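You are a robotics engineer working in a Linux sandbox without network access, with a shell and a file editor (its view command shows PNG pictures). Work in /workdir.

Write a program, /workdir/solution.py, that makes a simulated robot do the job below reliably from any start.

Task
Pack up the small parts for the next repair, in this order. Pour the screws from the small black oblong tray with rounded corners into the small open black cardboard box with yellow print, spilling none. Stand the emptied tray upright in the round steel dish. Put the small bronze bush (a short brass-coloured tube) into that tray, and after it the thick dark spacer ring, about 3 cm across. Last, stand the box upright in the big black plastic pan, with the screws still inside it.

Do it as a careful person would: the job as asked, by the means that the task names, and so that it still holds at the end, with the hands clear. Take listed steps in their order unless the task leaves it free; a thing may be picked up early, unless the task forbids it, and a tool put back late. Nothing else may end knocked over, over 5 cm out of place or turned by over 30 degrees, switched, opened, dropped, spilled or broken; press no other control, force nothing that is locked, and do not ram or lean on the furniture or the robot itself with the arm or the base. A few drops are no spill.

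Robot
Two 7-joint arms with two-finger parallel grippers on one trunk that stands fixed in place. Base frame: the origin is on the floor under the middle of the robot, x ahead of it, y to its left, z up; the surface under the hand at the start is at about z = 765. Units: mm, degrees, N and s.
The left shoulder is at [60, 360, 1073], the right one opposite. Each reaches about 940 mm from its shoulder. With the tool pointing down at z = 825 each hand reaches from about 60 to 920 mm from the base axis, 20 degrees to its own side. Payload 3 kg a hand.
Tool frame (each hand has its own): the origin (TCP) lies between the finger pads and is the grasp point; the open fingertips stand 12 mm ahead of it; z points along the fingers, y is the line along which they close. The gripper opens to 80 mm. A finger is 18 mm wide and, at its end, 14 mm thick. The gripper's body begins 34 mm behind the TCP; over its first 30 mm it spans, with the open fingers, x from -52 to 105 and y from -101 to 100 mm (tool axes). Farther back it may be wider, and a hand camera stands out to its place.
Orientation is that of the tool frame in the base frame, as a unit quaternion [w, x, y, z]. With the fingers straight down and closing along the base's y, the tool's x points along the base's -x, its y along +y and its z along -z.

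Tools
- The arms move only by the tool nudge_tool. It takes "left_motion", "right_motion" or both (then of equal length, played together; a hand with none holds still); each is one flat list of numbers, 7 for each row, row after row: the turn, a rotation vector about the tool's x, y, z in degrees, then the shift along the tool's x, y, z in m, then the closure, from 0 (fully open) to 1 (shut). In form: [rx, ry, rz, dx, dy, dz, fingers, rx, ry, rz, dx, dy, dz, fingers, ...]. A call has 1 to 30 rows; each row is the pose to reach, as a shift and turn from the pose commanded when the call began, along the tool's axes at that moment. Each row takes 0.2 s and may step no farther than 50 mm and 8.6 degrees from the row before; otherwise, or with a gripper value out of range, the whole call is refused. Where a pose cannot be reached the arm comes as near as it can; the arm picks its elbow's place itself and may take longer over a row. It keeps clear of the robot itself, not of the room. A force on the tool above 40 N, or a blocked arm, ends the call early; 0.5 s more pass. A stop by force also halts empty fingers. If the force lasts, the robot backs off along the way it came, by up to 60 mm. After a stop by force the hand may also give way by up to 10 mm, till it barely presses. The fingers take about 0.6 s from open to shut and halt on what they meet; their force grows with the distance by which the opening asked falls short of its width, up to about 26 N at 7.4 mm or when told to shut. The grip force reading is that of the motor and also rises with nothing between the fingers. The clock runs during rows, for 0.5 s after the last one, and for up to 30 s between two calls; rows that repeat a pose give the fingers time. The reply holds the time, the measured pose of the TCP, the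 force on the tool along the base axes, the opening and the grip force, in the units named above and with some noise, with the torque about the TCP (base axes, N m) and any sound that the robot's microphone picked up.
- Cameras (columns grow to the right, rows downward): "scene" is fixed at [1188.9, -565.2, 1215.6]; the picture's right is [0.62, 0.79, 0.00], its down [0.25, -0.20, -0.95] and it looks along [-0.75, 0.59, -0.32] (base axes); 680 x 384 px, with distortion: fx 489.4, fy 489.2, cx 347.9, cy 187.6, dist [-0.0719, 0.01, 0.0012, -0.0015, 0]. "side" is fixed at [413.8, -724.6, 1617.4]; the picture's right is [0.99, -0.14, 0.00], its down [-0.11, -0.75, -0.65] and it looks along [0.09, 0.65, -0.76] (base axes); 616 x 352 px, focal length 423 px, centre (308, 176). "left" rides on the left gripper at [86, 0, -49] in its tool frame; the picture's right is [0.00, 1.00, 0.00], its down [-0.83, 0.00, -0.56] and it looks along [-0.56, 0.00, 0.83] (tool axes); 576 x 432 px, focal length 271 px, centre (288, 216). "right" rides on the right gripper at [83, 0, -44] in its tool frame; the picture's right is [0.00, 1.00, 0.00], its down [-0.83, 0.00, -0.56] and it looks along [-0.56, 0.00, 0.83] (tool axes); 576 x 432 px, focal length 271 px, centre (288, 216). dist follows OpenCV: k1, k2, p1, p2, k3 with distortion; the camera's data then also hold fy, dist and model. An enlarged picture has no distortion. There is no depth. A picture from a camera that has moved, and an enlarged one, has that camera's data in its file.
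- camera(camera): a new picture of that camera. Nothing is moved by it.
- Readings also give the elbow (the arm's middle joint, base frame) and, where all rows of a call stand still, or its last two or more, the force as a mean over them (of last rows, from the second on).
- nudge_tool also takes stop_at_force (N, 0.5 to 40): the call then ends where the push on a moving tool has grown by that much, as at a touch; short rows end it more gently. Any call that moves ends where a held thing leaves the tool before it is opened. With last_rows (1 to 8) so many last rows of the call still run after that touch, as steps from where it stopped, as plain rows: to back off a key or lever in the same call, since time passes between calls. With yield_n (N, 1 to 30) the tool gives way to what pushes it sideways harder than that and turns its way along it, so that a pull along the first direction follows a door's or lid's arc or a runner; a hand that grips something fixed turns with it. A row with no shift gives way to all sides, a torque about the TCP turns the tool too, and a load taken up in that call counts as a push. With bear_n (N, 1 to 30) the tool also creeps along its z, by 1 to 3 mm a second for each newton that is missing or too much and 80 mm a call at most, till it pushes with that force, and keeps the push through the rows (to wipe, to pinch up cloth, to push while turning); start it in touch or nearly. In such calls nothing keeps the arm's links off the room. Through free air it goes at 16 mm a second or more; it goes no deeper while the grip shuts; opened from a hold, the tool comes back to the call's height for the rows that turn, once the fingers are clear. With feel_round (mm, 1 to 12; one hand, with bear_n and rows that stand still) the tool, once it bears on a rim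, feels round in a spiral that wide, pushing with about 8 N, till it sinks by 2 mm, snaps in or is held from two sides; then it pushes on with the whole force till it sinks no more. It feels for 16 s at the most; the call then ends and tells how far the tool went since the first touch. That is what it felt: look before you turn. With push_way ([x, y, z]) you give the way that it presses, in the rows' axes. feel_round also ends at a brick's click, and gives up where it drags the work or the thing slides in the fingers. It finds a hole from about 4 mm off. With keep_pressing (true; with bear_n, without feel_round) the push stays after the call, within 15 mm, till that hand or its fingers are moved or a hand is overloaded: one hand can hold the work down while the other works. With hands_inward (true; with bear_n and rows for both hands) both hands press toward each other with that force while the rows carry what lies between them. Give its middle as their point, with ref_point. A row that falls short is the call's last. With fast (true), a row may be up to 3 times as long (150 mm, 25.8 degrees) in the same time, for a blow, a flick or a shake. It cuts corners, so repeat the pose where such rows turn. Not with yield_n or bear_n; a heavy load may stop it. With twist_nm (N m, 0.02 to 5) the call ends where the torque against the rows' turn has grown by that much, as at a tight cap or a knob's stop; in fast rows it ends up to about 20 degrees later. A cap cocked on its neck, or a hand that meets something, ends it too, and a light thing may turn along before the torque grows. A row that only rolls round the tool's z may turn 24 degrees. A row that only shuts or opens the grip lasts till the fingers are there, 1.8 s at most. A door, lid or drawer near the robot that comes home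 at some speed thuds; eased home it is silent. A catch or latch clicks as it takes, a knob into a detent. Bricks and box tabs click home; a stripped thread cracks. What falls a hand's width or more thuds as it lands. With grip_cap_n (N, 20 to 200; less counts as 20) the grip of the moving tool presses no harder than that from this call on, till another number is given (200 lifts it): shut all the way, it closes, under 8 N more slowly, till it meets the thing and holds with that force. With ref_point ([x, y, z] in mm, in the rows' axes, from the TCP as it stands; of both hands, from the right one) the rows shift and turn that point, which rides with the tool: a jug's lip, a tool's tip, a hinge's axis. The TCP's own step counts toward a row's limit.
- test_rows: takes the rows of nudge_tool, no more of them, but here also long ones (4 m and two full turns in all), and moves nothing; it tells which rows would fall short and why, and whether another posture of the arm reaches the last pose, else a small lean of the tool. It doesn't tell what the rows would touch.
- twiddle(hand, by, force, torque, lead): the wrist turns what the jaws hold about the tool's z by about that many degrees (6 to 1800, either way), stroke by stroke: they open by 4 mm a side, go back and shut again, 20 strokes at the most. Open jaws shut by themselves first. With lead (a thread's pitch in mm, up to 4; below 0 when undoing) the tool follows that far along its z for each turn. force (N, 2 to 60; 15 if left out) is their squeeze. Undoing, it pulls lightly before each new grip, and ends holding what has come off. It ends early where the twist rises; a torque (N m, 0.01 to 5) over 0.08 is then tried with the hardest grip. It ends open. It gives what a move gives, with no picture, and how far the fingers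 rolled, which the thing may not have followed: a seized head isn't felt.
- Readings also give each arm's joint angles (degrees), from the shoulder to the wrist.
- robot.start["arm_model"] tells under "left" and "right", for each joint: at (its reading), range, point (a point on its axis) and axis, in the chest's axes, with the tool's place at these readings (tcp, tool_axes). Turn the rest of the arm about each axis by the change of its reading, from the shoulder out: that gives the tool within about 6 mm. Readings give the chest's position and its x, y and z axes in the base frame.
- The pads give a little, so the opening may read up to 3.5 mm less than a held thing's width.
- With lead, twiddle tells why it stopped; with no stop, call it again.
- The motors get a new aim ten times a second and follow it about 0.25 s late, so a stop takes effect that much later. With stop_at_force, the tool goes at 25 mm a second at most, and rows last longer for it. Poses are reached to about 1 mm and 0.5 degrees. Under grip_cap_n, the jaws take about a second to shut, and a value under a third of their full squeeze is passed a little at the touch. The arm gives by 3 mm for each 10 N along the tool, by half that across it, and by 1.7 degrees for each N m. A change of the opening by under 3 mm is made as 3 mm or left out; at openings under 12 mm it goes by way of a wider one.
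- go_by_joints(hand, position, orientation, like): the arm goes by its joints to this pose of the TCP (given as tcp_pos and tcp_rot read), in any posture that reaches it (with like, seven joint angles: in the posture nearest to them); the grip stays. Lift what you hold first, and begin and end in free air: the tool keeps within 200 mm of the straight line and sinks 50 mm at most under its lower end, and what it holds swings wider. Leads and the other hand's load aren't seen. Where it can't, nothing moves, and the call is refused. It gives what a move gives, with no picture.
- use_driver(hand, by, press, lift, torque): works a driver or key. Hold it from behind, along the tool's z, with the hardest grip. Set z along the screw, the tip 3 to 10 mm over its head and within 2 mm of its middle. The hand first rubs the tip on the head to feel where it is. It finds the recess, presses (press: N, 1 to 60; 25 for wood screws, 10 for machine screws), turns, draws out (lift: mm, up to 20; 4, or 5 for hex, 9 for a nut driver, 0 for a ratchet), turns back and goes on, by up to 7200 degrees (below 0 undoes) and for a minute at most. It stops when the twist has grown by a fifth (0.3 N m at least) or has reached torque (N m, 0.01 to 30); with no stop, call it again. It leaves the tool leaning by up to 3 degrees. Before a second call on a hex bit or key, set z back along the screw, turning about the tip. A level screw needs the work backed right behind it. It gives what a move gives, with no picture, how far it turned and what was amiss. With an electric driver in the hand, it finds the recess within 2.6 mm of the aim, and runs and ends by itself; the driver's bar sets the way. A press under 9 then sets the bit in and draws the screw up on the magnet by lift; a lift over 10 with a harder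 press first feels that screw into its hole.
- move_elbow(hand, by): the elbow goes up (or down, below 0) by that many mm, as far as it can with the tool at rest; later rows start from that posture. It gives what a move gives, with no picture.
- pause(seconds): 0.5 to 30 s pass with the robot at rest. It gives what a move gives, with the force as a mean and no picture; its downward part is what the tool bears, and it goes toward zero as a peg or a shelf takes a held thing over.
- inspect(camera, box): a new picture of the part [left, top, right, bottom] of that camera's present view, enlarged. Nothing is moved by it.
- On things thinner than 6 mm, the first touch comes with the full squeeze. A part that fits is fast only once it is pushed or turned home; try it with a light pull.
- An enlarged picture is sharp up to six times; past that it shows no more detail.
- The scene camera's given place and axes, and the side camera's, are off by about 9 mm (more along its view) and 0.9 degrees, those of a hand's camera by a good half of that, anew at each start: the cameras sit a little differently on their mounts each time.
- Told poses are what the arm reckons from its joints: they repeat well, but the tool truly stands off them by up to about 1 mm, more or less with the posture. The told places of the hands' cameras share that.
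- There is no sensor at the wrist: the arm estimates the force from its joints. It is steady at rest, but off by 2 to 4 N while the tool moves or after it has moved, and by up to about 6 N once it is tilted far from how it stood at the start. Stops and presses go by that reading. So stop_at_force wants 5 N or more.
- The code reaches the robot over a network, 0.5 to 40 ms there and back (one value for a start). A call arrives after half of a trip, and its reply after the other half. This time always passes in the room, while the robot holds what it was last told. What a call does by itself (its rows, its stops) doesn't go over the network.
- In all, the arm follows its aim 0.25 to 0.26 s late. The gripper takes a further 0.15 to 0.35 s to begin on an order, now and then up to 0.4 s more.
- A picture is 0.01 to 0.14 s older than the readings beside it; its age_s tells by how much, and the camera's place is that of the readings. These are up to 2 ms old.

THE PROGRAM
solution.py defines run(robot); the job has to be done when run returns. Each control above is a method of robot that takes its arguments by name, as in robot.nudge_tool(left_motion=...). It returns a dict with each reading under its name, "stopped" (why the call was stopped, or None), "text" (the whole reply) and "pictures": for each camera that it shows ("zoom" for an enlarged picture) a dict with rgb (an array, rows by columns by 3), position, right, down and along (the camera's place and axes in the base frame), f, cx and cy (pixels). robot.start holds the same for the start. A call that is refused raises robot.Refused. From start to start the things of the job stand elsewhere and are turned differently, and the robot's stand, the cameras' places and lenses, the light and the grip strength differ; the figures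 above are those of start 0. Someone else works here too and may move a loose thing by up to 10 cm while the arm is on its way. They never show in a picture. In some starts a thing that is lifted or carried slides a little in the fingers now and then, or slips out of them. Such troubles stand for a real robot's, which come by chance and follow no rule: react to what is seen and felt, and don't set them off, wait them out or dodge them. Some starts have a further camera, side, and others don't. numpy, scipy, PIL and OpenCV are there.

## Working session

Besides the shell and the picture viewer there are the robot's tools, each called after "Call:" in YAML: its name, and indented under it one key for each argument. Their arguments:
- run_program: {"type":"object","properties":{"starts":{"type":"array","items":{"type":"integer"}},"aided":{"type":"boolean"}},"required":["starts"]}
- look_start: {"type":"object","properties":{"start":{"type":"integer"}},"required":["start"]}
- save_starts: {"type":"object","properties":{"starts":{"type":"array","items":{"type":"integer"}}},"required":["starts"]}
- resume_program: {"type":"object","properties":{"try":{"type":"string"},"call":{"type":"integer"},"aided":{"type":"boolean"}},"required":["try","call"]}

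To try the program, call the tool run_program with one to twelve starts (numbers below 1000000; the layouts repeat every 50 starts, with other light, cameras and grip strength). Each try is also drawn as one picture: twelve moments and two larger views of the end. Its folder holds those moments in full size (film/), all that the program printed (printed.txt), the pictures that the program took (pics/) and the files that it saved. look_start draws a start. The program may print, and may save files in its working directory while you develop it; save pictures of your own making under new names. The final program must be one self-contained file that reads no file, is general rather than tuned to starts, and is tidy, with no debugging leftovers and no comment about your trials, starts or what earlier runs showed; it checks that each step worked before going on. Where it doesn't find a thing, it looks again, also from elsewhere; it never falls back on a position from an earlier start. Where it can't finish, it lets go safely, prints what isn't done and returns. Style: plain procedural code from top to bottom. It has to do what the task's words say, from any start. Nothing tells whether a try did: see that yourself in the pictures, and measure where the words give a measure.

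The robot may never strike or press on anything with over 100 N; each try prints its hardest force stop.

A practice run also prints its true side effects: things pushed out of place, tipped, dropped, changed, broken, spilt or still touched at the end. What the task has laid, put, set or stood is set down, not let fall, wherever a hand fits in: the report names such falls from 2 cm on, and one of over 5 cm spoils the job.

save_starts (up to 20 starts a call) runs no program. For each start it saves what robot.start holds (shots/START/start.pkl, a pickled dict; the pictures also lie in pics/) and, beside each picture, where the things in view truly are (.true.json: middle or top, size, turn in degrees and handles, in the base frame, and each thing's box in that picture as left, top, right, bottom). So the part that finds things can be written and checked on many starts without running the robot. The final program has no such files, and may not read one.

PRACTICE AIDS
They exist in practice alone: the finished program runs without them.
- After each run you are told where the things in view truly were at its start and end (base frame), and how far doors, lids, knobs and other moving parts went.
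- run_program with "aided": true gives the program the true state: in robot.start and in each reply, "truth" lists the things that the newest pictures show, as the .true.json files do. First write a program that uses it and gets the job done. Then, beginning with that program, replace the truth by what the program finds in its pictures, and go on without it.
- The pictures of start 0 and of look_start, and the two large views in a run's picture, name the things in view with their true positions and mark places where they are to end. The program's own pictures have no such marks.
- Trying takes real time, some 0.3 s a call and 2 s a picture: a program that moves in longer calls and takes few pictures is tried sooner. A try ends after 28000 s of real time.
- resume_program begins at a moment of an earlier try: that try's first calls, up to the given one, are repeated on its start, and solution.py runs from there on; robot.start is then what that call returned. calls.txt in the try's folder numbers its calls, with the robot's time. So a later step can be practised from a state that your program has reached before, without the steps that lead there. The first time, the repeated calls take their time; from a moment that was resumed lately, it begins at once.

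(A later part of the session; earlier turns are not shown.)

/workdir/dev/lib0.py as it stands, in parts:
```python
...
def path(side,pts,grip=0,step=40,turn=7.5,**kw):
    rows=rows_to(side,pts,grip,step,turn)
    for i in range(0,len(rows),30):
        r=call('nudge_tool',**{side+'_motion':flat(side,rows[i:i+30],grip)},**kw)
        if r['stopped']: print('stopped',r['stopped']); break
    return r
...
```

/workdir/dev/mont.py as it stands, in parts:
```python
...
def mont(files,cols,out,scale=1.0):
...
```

View /tmp/a.png

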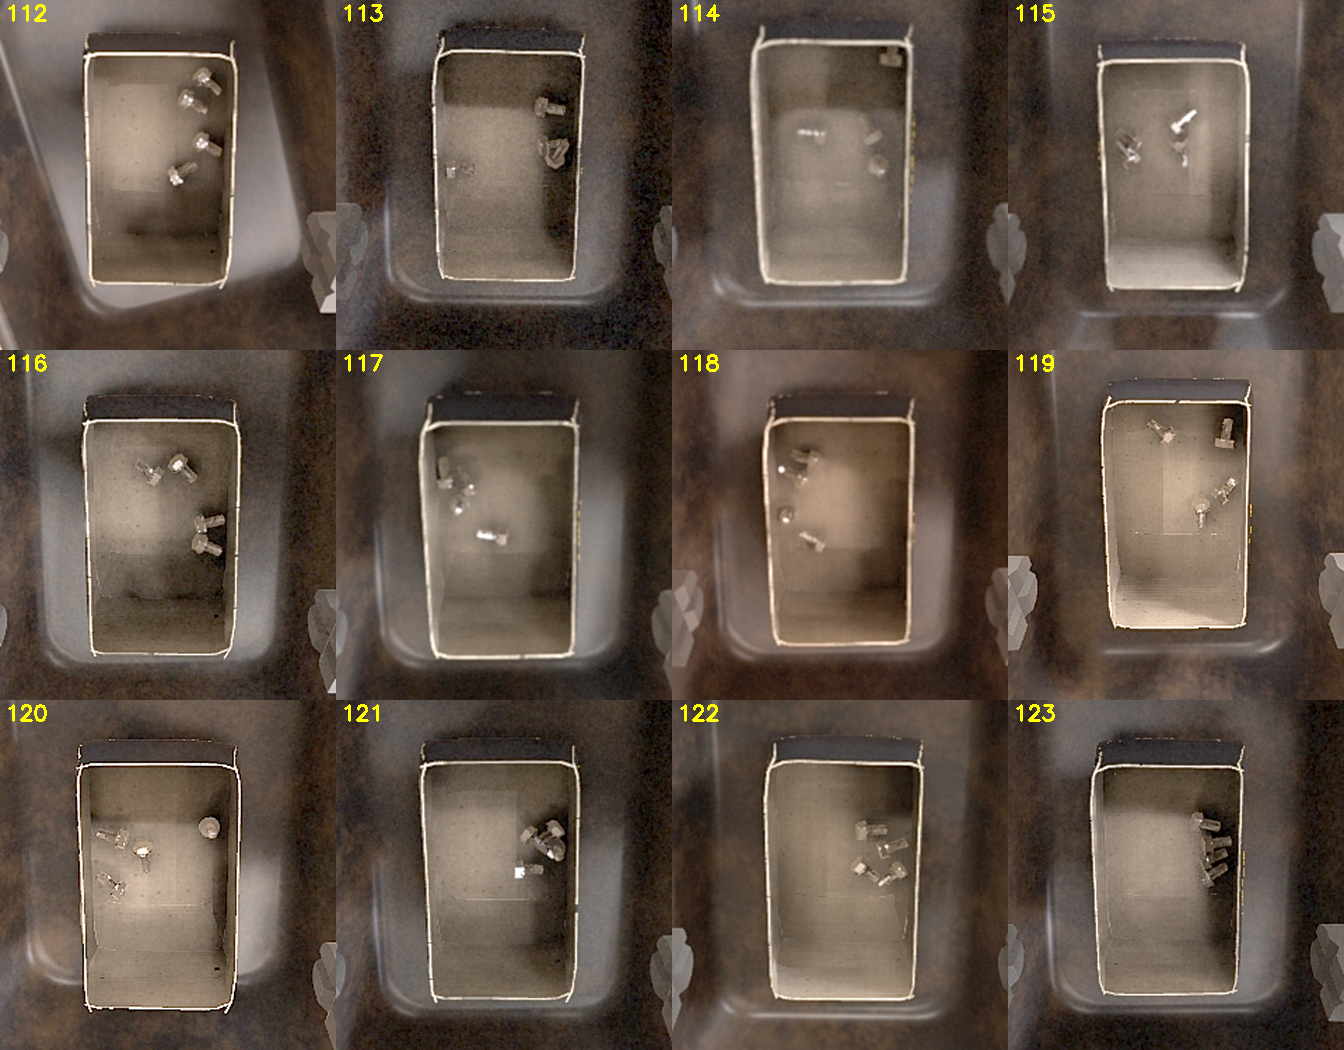

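Call:
run_program:
  starts: [124,125,126,127,128,129,130,131,132,133,134,135]

```text
start 124: the program ran to its end; ended at 270 s after 154 calls; force stops 0; side effects: none; picture: runs/026_start124/film.png
truly, at the start (base frame, mm): screw tray middle [900.0, 74.0, 776.0], turned -28.0 degrees; box of wood screws middle [348.0, -33.0, 786.0], turned -67.0 degrees; steel parts dish middle [336.0, 309.0, 781.0], turned 93.0 degrees; bronze bush middle [272.0, 186.0, 769.0], turned -3.0 degrees; spacer ring middle [511.0, 362.0, 766.0], turned 67.0 degrees; drain pan middle [462.0, -377.0, 789.0], turned 15.0 degrees; compressor shaft middle [626.0, 304.0, 878.0], turned to -0.0 degrees (shut 0.0, open 360.0); compressor middle [630.0, 311.0, 820.0], turned -90.0 degrees; socket wrench middle [584.0, 200.0, 768.0], turned 4.0 degrees; cold chisel middle [679.0, 233.0, 770.0], turned 1.0 degrees; screwdriver middle [720.0, -101.0, 778.0], turned 17.0 degrees; long nose pliers handle middle [732.0, -128.0, 770.0], turned to 0.0 degrees (shut 0.0, open 32.0); long nose pliers middle [745.0, -141.0, 770.0], turned 14.0 degrees; hook pick middle [647.0, 169.0, 769.0], turned -32.0 degrees; 8 mm spanner middle [711.0, 174.0, 767.0], turned 147.0 degrees; deep socket middle [692.0, 5.0, 773.0], turned -129.0 degrees
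truly, at the end (base frame, mm): screw tray middle [339.0, 305.0, 785.0], turned 119.0 degrees; box of wood screws middle [462.0, -375.0, 790.0], turned -165.0 degrees; screw middle [480.0, -381.0, 770.0], turned -56.0 degrees; screw middle [451.0, -377.0, 770.0], turned 168.0 degrees; steel parts dish middle [336.0, 309.0, 781.0], turned 93.0 degrees; bronze bush middle [357.0, 276.0, 787.0], turned -7.0 degrees; spacer ring middle [335.0, 313.0, 784.0], turned 78.0 degrees; drain pan middle [462.0, -377.0, 789.0], turned 15.0 degrees
truly, parts that move: compressor shaft turns from 0 (shut) to 360 (open) degrees: -0 at the start, -0 to -0 on the way, -0 at the end; long nose pliers handle turns from 0 (shut) to 32 (open) degrees: 0 at the start, 0 to 0 on the way, 0 at the end; puller left jaw turns from -8 (shut) to 30 (open) degrees: -0 at the start, -0 to 0.8 on the way, 0.8 at the end; puller tip slides from -50 (shut) to 20 (open) mm: -0 at the start, -0 to -0 on the way, -0 at the end; pulley bearing turns from 0 (shut) to 360 (open) degrees: -0 at the start, -0 to -0 on the way, -0 at the end; puller right jaw turns from -8 (shut) to 30 (open) degrees: -0 at the start, -0 to 0.1 on the way, 0.1 at the end; puller screw turns from 0 (shut) to 360 (open) degrees: -0 at the start, -0 to -0 on the way, -0 at the end; straight circlip pliers handle turns from 0 (shut) to 32 (open) degrees: 0 at the start, 0 to 0 on the way, 0 at the end
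The job is done.

start 125: the program ran to its end; ended at 276 s after 155 calls; force stops 0; side effects: none; picture: runs/026_start125/film.png
truly, at the start (base frame, mm): screw tray middle [850.0, 24.0, 776.0], turned -28.0 degrees; box of wood screws middle [436.0, -62.0, 786.0], turned -82.0 degrees; screw middle [838.0, 22.0, 772.0], turned -4.0 degrees; screw middle [858.0, 30.0, 772.0], turned 146.0 degrees; screw middle [874.0, 9.0, 772.0], turned 46.0 degrees; steel parts dish middle [331.0, 139.0, 781.0], turned 39.0 degrees; bronze bush middle [300.0, -148.0, 769.0], turned -6.0 degrees; spacer ring middle [279.0, 304.0, 766.0], turned 37.0 degrees; drain pan middle [395.0, -505.0, 789.0], turned -146.0 degrees; compressor shaft middle [576.0, 254.0, 878.0], turned to -0.0 degrees (shut 0.0, open 360.0); compressor middle [580.0, 261.0, 820.0], turned -90.0 degrees; cold chisel middle [629.0, 184.0, 770.0], turned 1.0 degrees; short socket middle [715.0, 161.0, 776.0], turned 5.0 degrees; clutch plate middle [744.0, 287.0, 775.0], turned -80.0 degrees; 8 mm spanner middle [661.0, 124.0, 767.0], turned 147.0 degrees; circlip middle [752.0, 153.0, 766.0], turned -150.0 degrees
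truly, at the end (base frame, mm): screw tray middle [330.0, 139.0, 785.0], turned -20.0 degrees; box of wood screws middle [395.0, -507.0, 790.0], turned -147.0 degrees; screw middle [407.0, -529.0, 770.0], turned -96.0 degrees; screw middle [387.0, -525.0, 770.0], turned -127.0 degrees; screw middle [413.0, -507.0, 770.0], turned 121.0 degrees; screw middle [390.0, -537.0, 770.0], turned -109.0 degrees; steel parts dish middle [331.0, 139.0, 781.0], turned 39.0 degrees; bronze bush middle [362.0, 126.0, 787.0], turned 37.0 degrees; spacer ring middle [322.0, 142.0, 784.0], turned 147.0 degrees; drain pan middle [395.0, -505.0, 789.0], turned -146.0 degrees
truly, parts that move: compressor shaft turns from 0 (shut) to 360 (open) degrees: -0 at the start, -0 to -0 on the way, -0 at the end; puller left jaw turns from -8 (shut) to 30 (open) degrees: -0 at the start, -0 to -0 on the way, -0 at the end; straight circlip pliers handle turns from 0 (shut) to 32 (open) degrees: 0 at the start, 0 to 0 on the way, 0 at the end; long nose pliers handle turns from 0 (shut) to 32 (open) degrees: 0 at the start, 0 to 0 on the way, 0 at the end; puller tip slides from -50 (shut) to 20 (open) mm: -0 at the start, -0 to -0 on the way, -0 at the end; puller right jaw turns from -8 (shut) to 30 (open) degrees: -0 at the start, -0 to -0 on the way, -0 at the end; puller screw turns from 0 (shut) to 360 (open) degrees: -0 at the start, -0 to -0 on the way, -0 at the end; second case latch turns from 0 (shut) to 100 (open) degrees: -0 at the start, -0 to -0 on the way, -0 at the end
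The job is done.

start 126: the program ran to its end; ended at 280 s after 155 calls; force stops 0; side effects: none; picture: runs/026_start126/film.png
truly, at the start (base frame, mm): screw tray middle [900.0, 74.0, 776.0], turned -28.0 degrees; box of wood screws middle [397.0, -86.0, 786.0], turned 104.0 degrees; steel parts dish middle [400.0, 120.0, 781.0], turned -168.0 degrees; bronze bush middle [278.0, 191.0, 769.0], turned -27.0 degrees; spacer ring middle [281.0, 316.0, 766.0], turned 92.0 degrees; drain pan middle [490.0, -450.0, 789.0], turned 133.0 degrees; compressor shaft middle [626.0, 304.0, 878.0], turned to -0.0 degrees (shut 0.0, open 360.0); compressor middle [630.0, 311.0, 820.0], turned -90.0 degrees; socket wrench middle [584.0, 200.0, 768.0], turned 4.0 degrees; hook pick middle [647.0, 169.0, 769.0], turned -32.0 degrees; cold chisel middle [679.0, 233.0, 770.0], turned 1.0 degrees; 8 mm spanner middle [711.0, 174.0, 767.0], turned 147.0 degrees; extension bar middle [664.0, 44.0, 770.0], turned -164.0 degrees; short socket middle [765.0, 211.0, 776.0], turned 5.0 degrees; deep socket middle [692.0, 5.0, 773.0], turned -129.0 degrees
truly, at the end (base frame, mm): screw tray middle [401.0, 117.0, 785.0], turned 58.0 degrees; box of wood screws middle [490.0, -451.0, 790.0], turned -47.0 degrees; steel parts dish middle [400.0, 120.0, 781.0], turned -168.0 degrees; bronze bush middle [417.0, 147.0, 787.0], turned -47.0 degrees; spacer ring middle [395.0, 108.0, 784.0], turned 81.0 degrees; drain pan middle [490.0, -450.0, 789.0], turned 133.0 degrees
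truly, parts that move: compressor shaft turns from 0 (shut) to 360 (open) degrees: -0 at the start, -0 to -0 on the way, -0 at the end; puller left jaw turns from -8 (shut) to 30 (open) degrees: -0 at the start, -0 to 0.7 on the way, 0.7 at the end; puller tip slides from -50 (shut) to 20 (open) mm: -0 at the start, -0 to -0 on the way, -0 at the end; long nose pliers handle turns from 0 (shut) to 32 (open) degrees: 0 at the start, 0 to 0 on the way, 0 at the end; pulley bearing turns from 0 (shut) to 360 (open) degrees: -0 at the start, -0 to -0 on the way, -0 at the end; puller right jaw turns from -8 (shut) to 30 (open) degrees: -0 at the start, -0 to 0.3 on the way, 0.3 at the end; puller screw turns from 0 (shut) to 360 (open) degrees: -0 at the start, -0 to -0 on the way, -0 at the end; straight circlip pliers handle turns from 0 (shut) to 32 (open) degrees: 0 at the start, 0 to 0 on the way, 0 at the end
The job is done.

start 127: the program ran to its end; ended at 286 s after 153 calls; force stops 0; side effects: none; picture: runs/026_start127/film.png
truly, at the start (base frame, mm): screw tray middle [900.0, 74.0, 776.0], turned -28.0 degrees; box of wood screws middle [448.0, -44.0, 786.0], turned -21.0 degrees; screw middle [908.0, 80.0, 772.0], turned 146.0 degrees; screw middle [924.0, 59.0, 772.0], turned 46.0 degrees; steel parts dish middle [365.0, 124.0, 781.0], turned 151.0 degrees; bronze bush middle [292.0, -84.0, 769.0], turned 41.0 degrees; spacer ring middle [305.0, 273.0, 766.0], turned 109.0 degrees; drain pan middle [326.0, -363.0, 789.0], turned 80.0 degrees; compressor shaft middle [626.0, 304.0, 878.0], turned to -0.0 degrees (shut 0.0, open 360.0); compressor middle [630.0, 311.0, 820.0], turned -90.0 degrees; screwdriver middle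 [720.0, -101.0, 778.0], turned 17.0 degrees; cold chisel middle [679.0, 233.0, 770.0], turned 1.0 degrees; hook pick middle [647.0, 169.0, 769.0], turned -32.0 degrees; 8 mm spanner middle [711.0, 174.0, 767.0], turned 147.0 degrees; short socket middle [765.0, 211.0, 776.0], turned 5.0 degrees; socket wrench middle [584.0, 200.0, 768.0], turned 4.0 degrees
truly, at the end (base frame, mm): screw tray middle [366.0, 124.0, 785.0], turned 120.0 degrees; box of wood screws middle [327.0, -363.0, 790.0], turned -85.0 degrees; screw middle [353.0, -340.0, 770.0], turned 88.0 degrees; screw middle [354.0, -381.0, 770.0], turned 46.0 degrees; screw middle [338.0, -355.0, 770.0], turned 29.0 degrees; screw middle [352.0, -366.0, 770.0], turned 10.0 degrees; steel parts dish middle [365.0, 124.0, 781.0], turned 151.0 degrees; bronze bush middle [384.0, 94.0, 787.0], turned 50.0 degrees; spacer ring middle [363.0, 134.0, 784.0], turned 178.0 degrees; drain pan middle [326.0, -363.0, 789.0], turned 80.0 degrees
truly, parts that move: compressor shaft turns from 0 (shut) to 360 (open) degrees: -0 at the start, -0 to -0 on the way, -0 at the end; puller left jaw turns from -8 (shut) to 30 (open) degrees: -0 at the start, -0 to 0.3 on the way, 0.3 at the end; puller tip slides from -50 (shut) to 20 (open) mm: -0 at the start, -0 to -0 on the way, 0 at the end; long nose pliers handle turns from 0 (shut) to 32 (open) degrees: 0 at the start, 0 to 0 on the way, 0 at the end; pulley bearing turns from 0 (shut) to 360 (open) degrees: -0 at the start, -0 to -0 on the way, -0 at the end; puller right jaw turns from -8 (shut) to 30 (open) degrees: -0 at the start, -0 to 0.1 on the way, 0.1 at the end; puller screw turns from 0 (shut) to 360 (open) degrees: -0 at the start, -0 to -0 on the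 way, 0 at the end; straight circlip pliers handle turns from 0 (shut) to 32 (open) degrees: 0 at the start, 0 to 0 on the way, 0 at the end
The job is done.

start 128: the program ran to its end; ended at 275 s after 154 calls; force stops 0; side effects: none; picture: runs/026_start128/film.png
truly, at the start (base frame, mm): screw tray middle [900.0, 74.0, 776.0], turned -28.0 degrees; box of wood screws middle [454.0, -53.0, 786.0], turned -144.0 degrees; screw middle [888.0, 72.0, 772.0], turned -4.0 degrees; screw middle [924.0, 59.0, 772.0], turned 46.0 degrees; steel parts dish middle [365.0, 299.0, 781.0], turned -52.0 degrees; bronze bush middle [266.0, -152.0, 769.0], turned -155.0 degrees; spacer ring middle [508.0, 379.0, 766.0], turned 35.0 degrees; drain pan middle [348.0, -313.0, 789.0], turned 73.0 degrees; compressor shaft middle [626.0, 304.0, 878.0], turned to -0.0 degrees (shut 0.0, open 360.0); compressor middle [630.0, 311.0, 820.0], turned -90.0 degrees; socket wrench middle [584.0, 200.0, 768.0], turned 4.0 degrees; cold chisel middle [679.0, 234.0, 770.0], turned 1.0 degrees; hook pick middle [647.0, 169.0, 769.0], turned -32.0 degrees; 8 mm spanner middle [711.0, 174.0, 767.0], turned 147.0 degrees; short socket middle [765.0, 211.0, 776.0], turned 5.0 degrees; extension bar middle [664.0, 44.0, 770.0], turned -164.0 degrees
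truly, at the end (base frame, mm): screw tray middle [369.0, 296.0, 785.0], turned 121.0 degrees; box of wood screws middle [346.0, -314.0, 790.0], turned 71.0 degrees; screw middle [378.0, -311.0, 770.0], turned 62.0 degrees; screw middle [358.0, -346.0, 770.0], turned 6.0 degrees; screw middle [349.0, -304.0, 770.0], turned 140.0 degrees; screw middle [369.0, -336.0, 770.0], turned -97.0 degrees; steel parts dish middle [365.0, 299.0, 781.0], turned -52.0 degrees; bronze bush middle [386.0, 266.0, 787.0], turned 81.0 degrees; spacer ring middle [365.0, 306.0, 784.0], turned -34.0 degrees; drain pan middle [348.0, -313.0, 789.0], turned 73.0 degrees
truly, parts that move: compressor shaft turns from 0 (shut) to 360 (open) degrees: -0 at the start, -0 to -0 on the way, -0 at the end; puller left jaw turns from -8 (shut) to 30 (open) degrees: -0 at the start, -0 to 0.5 on the way, 0.5 at the end; puller tip slides from -50 (shut) to 20 (open) mm: -0 at the start, -0 to -0 on the way, 0 at the end; long nose pliers handle turns from 0 (shut) to 32 (open) degrees: 0 at the start, 0 to 0 on the way, 0 at the end; pulley bearing turns from 0 (shut) to 360 (open) degrees: -0 at the start, -0 to -0 on the way, -0 at the end; puller right jaw turns from -8 (shut) to 30 (open) degrees: -0 at the start, -0 to 0.1 on the way, 0.1 at the end; puller screw turns from 0 (shut) to 360 (open) degrees: -0 at the start, -0 to -0 on the way, 0 at the end; straight circlip pliers handle turns from 0 (shut) to 32 (open) degrees: 0 at the start, 0 to 0 on the way, 0 at the end
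The job is done.

start 129: the program ran to its end; ended at 309 s after 173 calls; force stops 0; side effects: none; picture: runs/026_start129/film.png
truly, at the start (base frame, mm): screw tray middle [900.0, 74.0, 776.0], turned -28.0 degrees; box of wood screws middle [472.0, -186.0, 786.0], turned 85.0 degrees; screw middle [924.0, 59.0, 772.0], turned 46.0 degrees; steel parts dish middle [345.0, 151.0, 781.0], turned -146.0 degrees; bronze bush middle [264.0, -145.0, 769.0], turned -83.0 degrees; spacer ring middle [390.0, 387.0, 766.0], turned -17.0 degrees; drain pan middle [348.0, -439.0, 789.0], turned 21.0 degrees; compressor shaft middle [626.0, 304.0, 878.0], turned to -0.0 degrees (shut 0.0, open 360.0); compressor middle [630.0, 311.0, 820.0], turned -90.0 degrees; socket wrench middle [584.0, 200.0, 768.0], turned 4.0 degrees; screwdriver middle [720.0, -101.0, 778.0], turned 17.0 degrees; hook pick middle [647.0, 169.0, 769.0], turned -32.0 degrees; long nose pliers middle [745.0, -141.0, 770.0], turned 14.0 degrees; club hammer middle [719.0, -194.0, 780.0], turned 6.0 degrees; cold chisel middle [679.0, 233.0, 770.0], turned 1.0 degrees; long nose pliers handle middle [732.0, -128.0, 770.0], turned to 0.0 degrees (shut 0.0, open 32.0)
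truly, at the end (base frame, mm): screw tray middle [346.0, 149.0, 785.0], turned 119.0 degrees; box of wood screws middle [368.0, -433.0, 790.0], turned -159.0 degrees; steel parts dish middle [345.0, 151.0, 781.0], turned -146.0 degrees; bronze bush middle [363.0, 120.0, 787.0], turned -71.0 degrees; spacer ring middle [343.0, 156.0, 784.0], turned -49.0 degrees; drain pan middle [348.0, -439.0, 789.0], turned 21.0 degrees
truly, parts that move: compressor shaft turns from 0 (shut) to 360 (open) degrees: -0 at the start, -0 to -0 on the way, -0 at the end; long nose pliers handle turns from 0 (shut) to 32 (open) degrees: 0 at the start, 0 to 0 on the way, 0 at the end; puller left jaw turns from -8 (shut) to 30 (open) degrees: -0 at the start, -0 to 0.2 on the way, 0.2 at the end; puller tip slides from -50 (shut) to 20 (open) mm: -0 at the start, -0 to -0 on the way, 0 at the end; pulley bearing turns from 0 (shut) to 360 (open) degrees: -0 at the start, -0 to -0 on the way, -0 at the end; puller right jaw turns from -8 (shut) to 30 (open) degrees: -0 at the start, -0 to 0.1 on the way, 0.1 at the end; puller screw turns from 0 (shut) to 360 (open) degrees: -0 at the start, -0 to -0 on the way, 0 at the end; straight circlip pliers handle turns from 0 (shut) to 32 (open) degrees: 0 at the start, 0 to 0 on the way, 0 at the end
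The job is done.

start 130: the program ran to its end; ended at 333 s after 195 calls; force stops 0; side effects: none; picture: runs/026_start130/film.png
truly, at the start (base frame, mm): screw tray middle [850.0, 74.0, 776.0], turned -28.0 degrees; box of wood screws middle [305.0, -129.0, 786.0], turned -155.0 degrees; screw middle [838.0, 72.0, 772.0], turned -4.0 degrees; steel parts dish middle [360.0, 172.0, 781.0], turned 168.0 degrees; bronze bush middle [274.0, -48.0, 769.0], turned -79.0 degrees; spacer ring middle [423.0, 387.0, 766.0], turned 115.0 degrees; drain pan middle [320.0, -293.0, 789.0], turned 7.0 degrees; compressor shaft middle [576.0, 304.0, 878.0], turned to -0.0 degrees (shut 0.0, open 360.0); compressor middle [580.0, 311.0, 820.0], turned -90.0 degrees; socket wrench middle [534.0, 200.0, 768.0], turned 4.0 degrees; screwdriver middle [670.0, -101.0, 778.0], turned 17.0 degrees; cold chisel middle [629.0, 234.0, 770.0], turned 1.0 degrees; long nose pliers handle middle [682.0, -128.0, 770.0], turned to 0.0 degrees (shut 0.0, open 32.0); long nose pliers middle [695.0, -141.0, 770.0], turned 14.0 degrees; hook pick middle [597.0, 169.0, 769.0], turned -32.0 degrees; club hammer middle [669.0, -194.0, 780.0], turned 6.0 degrees
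truly, at the end (base frame, mm): screw tray middle [362.0, 168.0, 785.0], turned 119.0 degrees; box of wood screws middle [318.0, -294.0, 790.0], turned -173.0 degrees; screw middle [315.0, -286.0, 770.0], turned 9.0 degrees; screw middle [340.0, -267.0, 770.0], turned 94.0 degrees; screw middle [297.0, -276.0, 770.0], turned -82.0 degrees; screw middle [356.0, -281.0, 770.0], turned -171.0 degrees; steel parts dish middle [360.0, 172.0, 781.0], turned 168.0 degrees; bronze bush middle [380.0, 139.0, 787.0], turned 131.0 degrees; spacer ring middle [358.0, 176.0, 784.0], turned 124.0 degrees; drain pan middle [320.0, -293.0, 789.0], turned 7.0 degrees
truly, parts that move: compressor shaft turns from 0 (shut) to 360 (open) degrees: -0 at the start, -0 to -0 on the way, -0 at the end; long nose pliers handle turns from 0 (shut) to 32 (open) degrees: 0 at the start, 0 to 0 on the way, 0 at the end; puller left jaw turns from -8 (shut) to 30 (open) degrees: -0 at the start, -0 to -0 on the way, 0 at the end; puller tip slides from -50 (shut) to 20 (open) mm: -0 at the start, -0 to -0 on the way, 0 at the end; puller screw turns from 0 (shut) to 360 (open) degrees: -0 at the start, -0 to -0 on the way, 0 at the end; puller right jaw turns from -8 (shut) to 30 (open) degrees: -0 at the start, -0 to -0 on the way, -0 at the end; pulley bearing turns from 0 (shut) to 360 (open) degrees: -0 at the start, -0 to -0 on the way, -0 at the end; straight circlip pliers handle turns from 0 (shut) to 32 (open) degrees: 0 at the start, 0 to 0 on the way, 0 at the end
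Trouble: the box has slipped out of the fingers.
The job is done.

start 131: the program ran to its end; ended at 322 s after 176 calls; force stops 0; side effects: none; picture: runs/026_start131/film.png
truly, at the start (base frame, mm): screw tray middle [900.0, 74.0, 776.0], turned -28.0 degrees; box of wood screws middle [514.0, -35.0, 786.0], turned 66.0 degrees; steel parts dish middle [311.0, 190.0, 781.0], turned 178.0 degrees; bronze bush middle [432.0, -123.0, 769.0], turned -128.0 degrees; spacer ring middle [320.0, 491.0, 766.0], turned 87.0 degrees; drain pan middle [350.0, -432.0, 789.0], turned -115.0 degrees; compressor shaft middle [626.0, 304.0, 878.0], turned to -0.0 degrees (shut 0.0, open 360.0); compressor middle [630.0, 311.0, 820.0], turned -90.0 degrees; socket wrench middle [584.0, 200.0, 768.0], turned 4.0 degrees; cold chisel middle [679.0, 234.0, 770.0], turned 1.0 degrees; screwdriver middle [720.0, -101.0, 778.0], turned 17.0 degrees; hook pick middle [647.0, 169.0, 769.0], turned -32.0 degrees; 8 mm spanner middle [711.0, 174.0, 767.0], turned 147.0 degrees; short socket middle [765.0, 211.0, 776.0], turned 5.0 degrees; clutch plate middle [794.0, 337.0, 775.0], turned -80.0 degrees; long nose pliers handle middle [732.0, -128.0, 770.0], turned to 0.0 degrees (shut 0.0, open 32.0)
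truly, at the end (base frame, mm): screw tray middle [310.0, 190.0, 785.0], turned 121.0 degrees; box of wood screws middle [350.0, -434.0, 790.0], turned 80.0 degrees; screw middle [325.0, -437.0, 770.0], turned -161.0 degrees; screw middle [331.0, -398.0, 770.0], turned 124.0 degrees; screw middle [367.0, -442.0, 770.0], turned -17.0 degrees; screw middle [340.0, -411.0, 770.0], turned 118.0 degrees; steel parts dish middle [311.0, 190.0, 781.0], turned 178.0 degrees; bronze bush middle [327.0, 160.0, 787.0], turned -116.0 degrees; spacer ring middle [307.0, 198.0, 784.0], turned 117.0 degrees; drain pan middle [350.0, -432.0, 789.0], turned -115.0 degrees
truly, parts that move: compressor shaft turns from 0 (shut) to 360 (open) degrees: -0 at the start, -0 to -0 on the way, -0 at the end; long nose pliers handle turns from 0 (shut) to 32 (open) degrees: 0 at the start, 0 to 0 on the way, 0 at the end; puller left jaw turns from -8 (shut) to 30 (open) degrees: -0 at the start, -0 to 0.1 on the way, 0.1 at the end; puller tip slides from -50 (shut) to 20 (open) mm: -0 at the start, -0 to -0 on the way, 0 at the end; pulley bearing turns from 0 (shut) to 360 (open) degrees: -0 at the start, -0 to -0 on the way, -0 at the end; puller right jaw turns from -8 (shut) to 30 (open) degrees: -0 at the start, -0 to 0.1 on the way, 0.1 at the end; puller screw turns from 0 (shut) to 360 (open) degrees: -0 at the start, -0 to -0 on the way, 0 at the end; straight circlip pliers handle turns from 0 (shut) to 32 (open) degrees: 0 at the start, 0 to 0 on the way, 0 at the end
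The job is done.

start 132: the program ran to its end; ended at 302 s after 175 calls; force stops 0; side effects: none; picture: runs/026_start132/film.png
truly, at the start (base frame, mm): screw tray middle [900.0, 74.0, 776.0], turned -28.0 degrees; box of wood screws middle [347.0, -106.0, 786.0], turned -84.0 degrees; screw middle [875.0, 92.0, 772.0], turned 76.0 degrees; screw middle [888.0, 72.0, 772.0], turned -4.0 degrees; screw middle [924.0, 59.0, 772.0], turned 46.0 degrees; steel parts dish middle [348.0, 68.0, 781.0], turned -11.0 degrees; bronze bush middle [380.0, -196.0, 769.0], turned 16.0 degrees; spacer ring middle [396.0, 255.0, 766.0], turned 92.0 degrees; drain pan middle [416.0, -340.0, 789.0], turned 13.0 degrees; compressor shaft middle [626.0, 304.0, 878.0], turned to -0.0 degrees (shut 0.0, open 360.0); compressor middle [630.0, 311.0, 820.0], turned -90.0 degrees; socket wrench middle [584.0, 200.0, 768.0], turned 4.0 degrees; hook pick middle [647.0, 169.0, 769.0], turned -32.0 degrees; extension bar middle [664.0, 44.0, 770.0], turned -164.0 degrees; cold chisel middle [679.0, 233.0, 770.0], turned 1.0 degrees; 8 mm spanner middle [711.0, 174.0, 767.0], turned 147.0 degrees
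truly, at the end (base frame, mm): screw tray middle [348.0, 67.0, 785.0], turned 120.0 degrees; box of wood screws middle [414.0, -340.0, 790.0], turned 13.0 degrees; steel parts dish middle [348.0, 68.0, 781.0], turned -11.0 degrees; bronze bush middle [366.0, 38.0, 787.0], turned -49.0 degrees; spacer ring middle [344.0, 76.0, 784.0], turned 102.0 degrees; drain pan middle [416.0, -340.0, 789.0], turned 13.0 degrees
truly, parts that move: compressor shaft turns from 0 (shut) to 360 (open) degrees: -0 at the start, -0 to -0 on the way, -0 at the end; puller left jaw turns from -8 (shut) to 30 (open) degrees: -0 at the start, -0 to 0.1 on the way, 0.1 at the end; long nose pliers handle turns from 0 (shut) to 32 (open) degrees: 0 at the start, 0 to 0 on the way, 0 at the end; pulley bearing turns from 0 (shut) to 360 (open) degrees: -0 at the start, -0 to -0 on the way, -0 at the end; puller right jaw turns from -8 (shut) to 30 (open) degrees: -0 at the start, -0 to -0 on the way, -0 at the end; puller tip slides from -50 (shut) to 20 (open) mm: -0 at the start, -0 to -0 on the way, 0 at the end; puller screw turns from 0 (shut) to 360 (open) degrees: -0 at the start, -0 to -0 on the way, 0 at the end
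The job is done.

start 133: the program ran to its end; ended at 307 s after 175 calls; force stops 0; side effects: none; picture: runs/026_start133/film.png
truly, at the start (base frame, mm): screw tray middle [850.0, 24.0, 776.0], turned -28.0 degrees; box of wood screws middle [369.0, -111.0, 786.0], turned 138.0 degrees; screw middle [858.0, 30.0, 772.0], turned 146.0 degrees; steel parts dish middle [305.0, 90.0, 781.0], turned 82.0 degrees; bronze bush middle [237.0, -124.0, 769.0], turned -88.0 degrees; spacer ring middle [322.0, 292.0, 766.0], turned 48.0 degrees; drain pan middle [351.0, -345.0, 789.0], turned 39.0 degrees; compressor shaft middle [576.0, 254.0, 878.0], turned to -0.0 degrees (shut 0.0, open 360.0); compressor middle [580.0, 261.0, 820.0], turned -90.0 degrees; socket wrench middle [534.0, 150.0, 768.0], turned 4.0 degrees; hook pick middle [597.0, 119.0, 769.0], turned -32.0 degrees; cold chisel middle [629.0, 183.0, 770.0], turned 1.0 degrees; 8 mm spanner middle [661.0, 124.0, 767.0], turned 147.0 degrees; extension bar middle [614.0, -6.0, 770.0], turned -164.0 degrees; short socket middle [715.0, 161.0, 776.0], turned 5.0 degrees; deep socket middle [642.0, -45.0, 773.0], turned -129.0 degrees
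truly, at the end (base frame, mm): screw tray middle [304.0, 90.0, 785.0], turned -40.0 degrees; box of wood screws middle [351.0, -347.0, 790.0], turned -142.0 degrees; screw middle [372.0, -352.0, 770.0], turned -46.0 degrees; screw middle [353.0, -370.0, 770.0], turned 27.0 degrees; screw middle [351.0, -330.0, 770.0], turned 156.0 degrees; screw middle [363.0, -361.0, 770.0], turned -13.0 degrees; steel parts dish middle [305.0, 90.0, 781.0], turned 82.0 degrees; spacer ring middle [298.0, 97.0, 784.0], turned 78.0 degrees; drain pan middle [351.0, -345.0, 789.0], turned 39.0 degrees
truly, parts that move: compressor shaft turns from 0 (shut) to 360 (open) degrees: -0 at the start, -0 to -0 on the way, -0 at the end; puller left jaw turns from -8 (shut) to 30 (open) degrees: -0 at the start, -0 to 0.3 on the way, 0.3 at the end; straight circlip pliers handle turns from 0 (shut) to 32 (open) degrees: 0 at the start, 0 to 0 on the way, 0 at the end; long nose pliers handle turns from 0 (shut) to 32 (open) degrees: 0 at the start, 0 to 0 on the way, 0 at the end; puller tip slides from -50 (shut) to 20 (open) mm: -0 at the start, -0 to -0 on the way, -0 at the end; puller right jaw turns from -8 (shut) to 30 (open) degrees: -0 at the start, -0 to 0.3 on the way, 0.3 at the end; puller screw turns from 0 (shut) to 360 (open) degrees: -0 at the start, -0 to -0 on the way, -0 at the end; second case latch turns from 0 (shut) to 100 (open) degrees: -0 at the start, -0 to -0 on the way, -0 at the end
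The job is done.

start 134: the program ran to its end; ended at 300 s after 173 calls; force stops 0; side effects: none; picture: runs/026_start134/film.png
truly, at the start (base frame, mm): screw tray middle [850.0, 24.0, 776.0], turned -28.0 degrees; box of wood screws middle [373.0, -181.0, 786.0], turned -175.0 degrees; steel parts dish middle [312.0, 172.0, 781.0], turned -104.0 degrees; bronze bush middle [414.0, -6.0, 769.0], turned 170.0 degrees; spacer ring middle [297.0, 418.0, 766.0], turned -119.0 degrees; drain pan middle [337.0, -443.0, 789.0], turned 61.0 degrees; compressor shaft middle [576.0, 254.0, 878.0], turned to -0.0 degrees (shut 0.0, open 360.0); compressor middle [580.0, 261.0, 820.0], turned -90.0 degrees; socket wrench middle [534.0, 150.0, 768.0], turned 4.0 degrees; hook pick middle [597.0, 119.0, 769.0], turned -32.0 degrees; cold chisel middle [629.0, 183.0, 770.0], turned 1.0 degrees; screwdriver middle [670.0, -151.0, 778.0], turned 17.0 degrees
truly, at the end (base frame, mm): screw tray middle [310.0, 172.0, 785.0], turned 1.0 degrees; box of wood screws middle [337.0, -443.0, 790.0], turned -135.0 degrees; screw middle [360.0, -447.0, 770.0], turned -54.0 degrees; screw middle [346.0, -469.0, 770.0], turned -15.0 degrees; screw middle [356.0, -456.0, 773.0], turned -52.0 degrees; screw middle [351.0, -460.0, 770.0], turned 4.0 degrees; steel parts dish middle [312.0, 172.0, 781.0], turned -104.0 degrees; bronze bush middle [344.0, 174.0, 787.0], turned 166.0 degrees; spacer ring middle [301.0, 172.0, 784.0], turned 12.0 degrees; drain pan middle [337.0, -443.0, 789.0], turned 61.0 degrees
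truly, parts that move: compressor shaft turns from 0 (shut) to 360 (open) degrees: -0 at the start, -0 to -0 on the way, -0 at the end; puller left jaw turns from -8 (shut) to 30 (open) degrees: -0 at the start, -0.7 to -0 on the way, -0.7 at the end; straight circlip pliers handle turns from 0 (shut) to 32 (open) degrees: 0 at the start, 0 to 0 on the way, 0 at the end; long nose pliers handle turns from 0 (shut) to 32 (open) degrees: 0 at the start, 0 to 0 on the way, 0 at the end; puller tip slides from -50 (shut) to 20 (open) mm: -0 at the start, -0 to -0 on the way, 0 at the end; puller right jaw turns from -8 (shut) to 30 (open) degrees: -0 at the start, -0 to 0.3 on the way, 0.2 at the end; puller screw turns from 0 (shut) to 360 (open) degrees: -0 at the start, -0 to -0 on the way, 0 at the end
The job is done.

start 135: the program ran to its end; ended at 270 s after 152 calls; force stops 0; side effects: none; picture: runs/026_start135/film.png
truly, at the start (base frame, mm): screw tray middle [850.0, 24.0, 776.0], turned -28.0 degrees; box of wood screws middle [276.0, -13.0, 786.0], turned -122.0 degrees; screw middle [838.0, 22.0, 772.0], turned -4.0 degrees; screw middle [858.0, 30.0, 772.0], turned 146.0 degrees; screw middle [874.0, 9.0, 772.0], turned 46.0 degrees; steel parts dish middle [365.0, 192.0, 781.0], turned 5.0 degrees; bronze bush middle [325.0, -115.0, 769.0], turned -23.0 degrees; spacer ring middle [330.0, 319.0, 766.0], turned 137.0 degrees; drain pan middle [333.0, -457.0, 789.0], turned 65.0 degrees; compressor shaft middle [576.0, 254.0, 878.0], turned to -0.0 degrees (shut 0.0, open 360.0); compressor middle [580.0, 261.0, 820.0], turned -90.0 degrees; cold chisel middle [629.0, 183.0, 770.0], turned 1.0 degrees; short socket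 middle [715.0, 161.0, 776.0], turned 5.0 degrees; 8 mm spanner middle [661.0, 124.0, 767.0], turned 147.0 degrees; hook pick middle [597.0, 119.0, 769.0], turned -32.0 degrees; clutch plate middle [744.0, 286.0, 775.0], turned -80.0 degrees
truly, at the end (base frame, mm): screw tray middle [365.0, 190.0, 785.0], turned -1.0 degrees; box of wood screws middle [333.0, -456.0, 790.0], turned -130.0 degrees; screw middle [344.0, -481.0, 770.0], turned -60.0 degrees; steel parts dish middle [365.0, 192.0, 781.0], turned 5.0 degrees; bronze bush middle [400.0, 189.0, 787.0], turned -12.0 degrees; spacer ring middle [356.0, 192.0, 784.0], turned 167.0 degrees; drain pan middle [333.0, -457.0, 789.0], turned 65.0 degrees
truly, parts that move: compressor shaft turns from 0 (shut) to 360 (open) degrees: -0 at the start, -0 to -0 on the way, -0 at the end; puller left jaw turns from -8 (shut) to 30 (open) degrees: -0 at the start, -0 to -0 on the way, -0 at the end; straight circlip pliers handle turns from 0 (shut) to 32 (open) degrees: 0 at the start, 0 to 0 on the way, 0 at the end; long nose pliers handle turns from 0 (shut) to 32 (open) degrees: 0 at the start, 0 to 0 on the way, 0 at the end; puller tip slides from -50 (shut) to 20 (open) mm: -0 at the start, -0 to -0 on the way, 0 at the end; puller right jaw turns from -8 (shut) to 30 (open) degrees: -0 at the start, -0 to -0 on the way, 0 at the end; puller screw turns from 0 (shut) to 360 (open) degrees: -0 at the start, -0 to -0 on the way, 0 at the end; second case latch turns from 0 (shut) to 100 (open) degrees: -0 at the start, -0 to -0 on the way, -0 at the end
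The job is done.
```

```bash
cd /workdir && cmp solution.py solution_v1.py && echo same && cat dev/lastpics.py && python dev/lastpics.py 026 && ls runs/026_start133/pics | tail -12
```

```text
same
import sys,glob,cv2,numpy as np
sys.path.insert(0,'dev'); from mont import mont
ims=[]
for d in sorted(glob.glob('runs/%s_start*'%sys.argv[1])):
    f=sorted(x for x in glob.glob(d+'/pics/*.png'))[-1]
    im=cv2.imread(f)[150:400,168:408].astype(np.float32)
    im=np.uint8(255*np.clip(im/160,0,1)**.6); im=cv2.resize(im,None,fx=1.4,fy=1.4,interpolation=cv2.INTER_CUBIC)
    cv2.putText(im,d.split('start')[1],(5,20),0,.7,(0,255,255),2); ims.append(im)
mont(ims,4,'/tmp/a.png')
175_right.json
175_right.png
176_right.json
176_right.png
183_left.json
183_left.png
185_left.json
185_left.png
194_left.json
194_left.png
201_left.json
201_left.png
```

View /tmp/a.png

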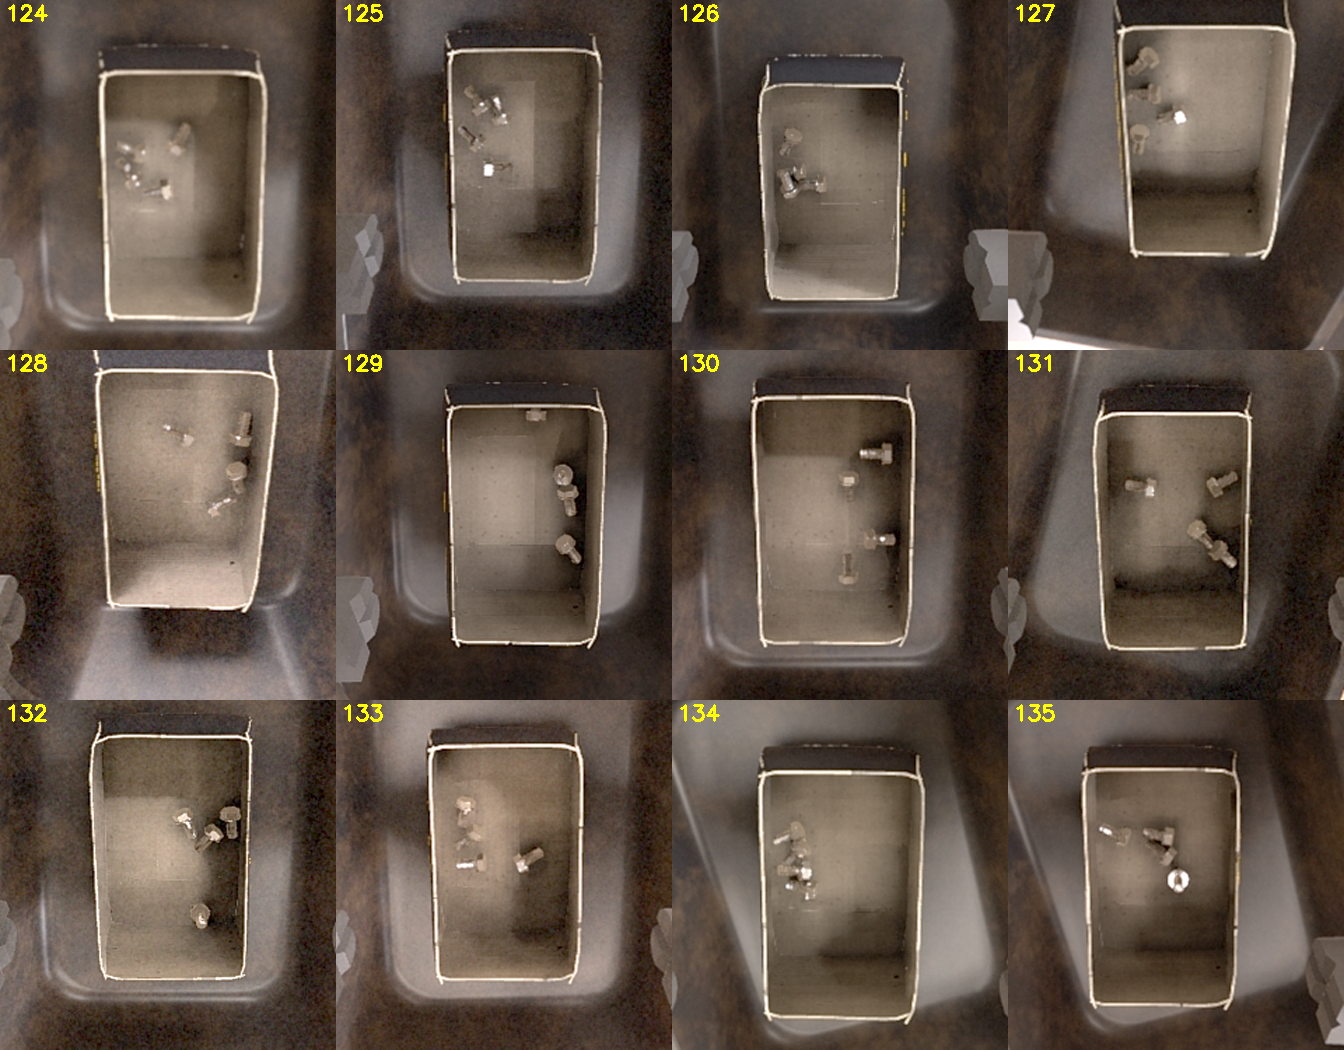

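```bash
cd /workdir && cat runs/026_start133/printed.txt | tail -15; ls runs/026_start133/pics | grep png | tail -14; python - <<'E'
import sys,glob,cv2,numpy as np
sys.path.insert(0,'dev'); from mont import mont
ims=[]
for s in (126,134):
    f=sorted(glob.glob('runs/026_start%d/pics/*.png'%s))[-1]
    im=cv2.imread(f)[220:320,205:305].astype(np.float32)
    im=np.uint8(255*np.clip(im/200,0,1)**.6); im=cv2.resize(im,(576,432*576//432),interpolation=cv2.INTER_CUBIC)[60:492]
    ims.append(im)
for n in ('175_right','176_right'):
    im=cv2.imread('runs/026_start133/pics/%s.png'%n).astype(np.float32)
    ims.append(np.uint8(255*np.clip(im/255,0,1)**.6))
mont(ims,2,'/tmp/b.png')
E
```

```text
The job is done.
122_left.png
131_left.png
139_left.png
142_left.png
149_left.png
156_right.png
158_right.png
167_right.png
175_right.png
176_right.png
183_left.png
185_left.png
194_left.png
201_left.png
```

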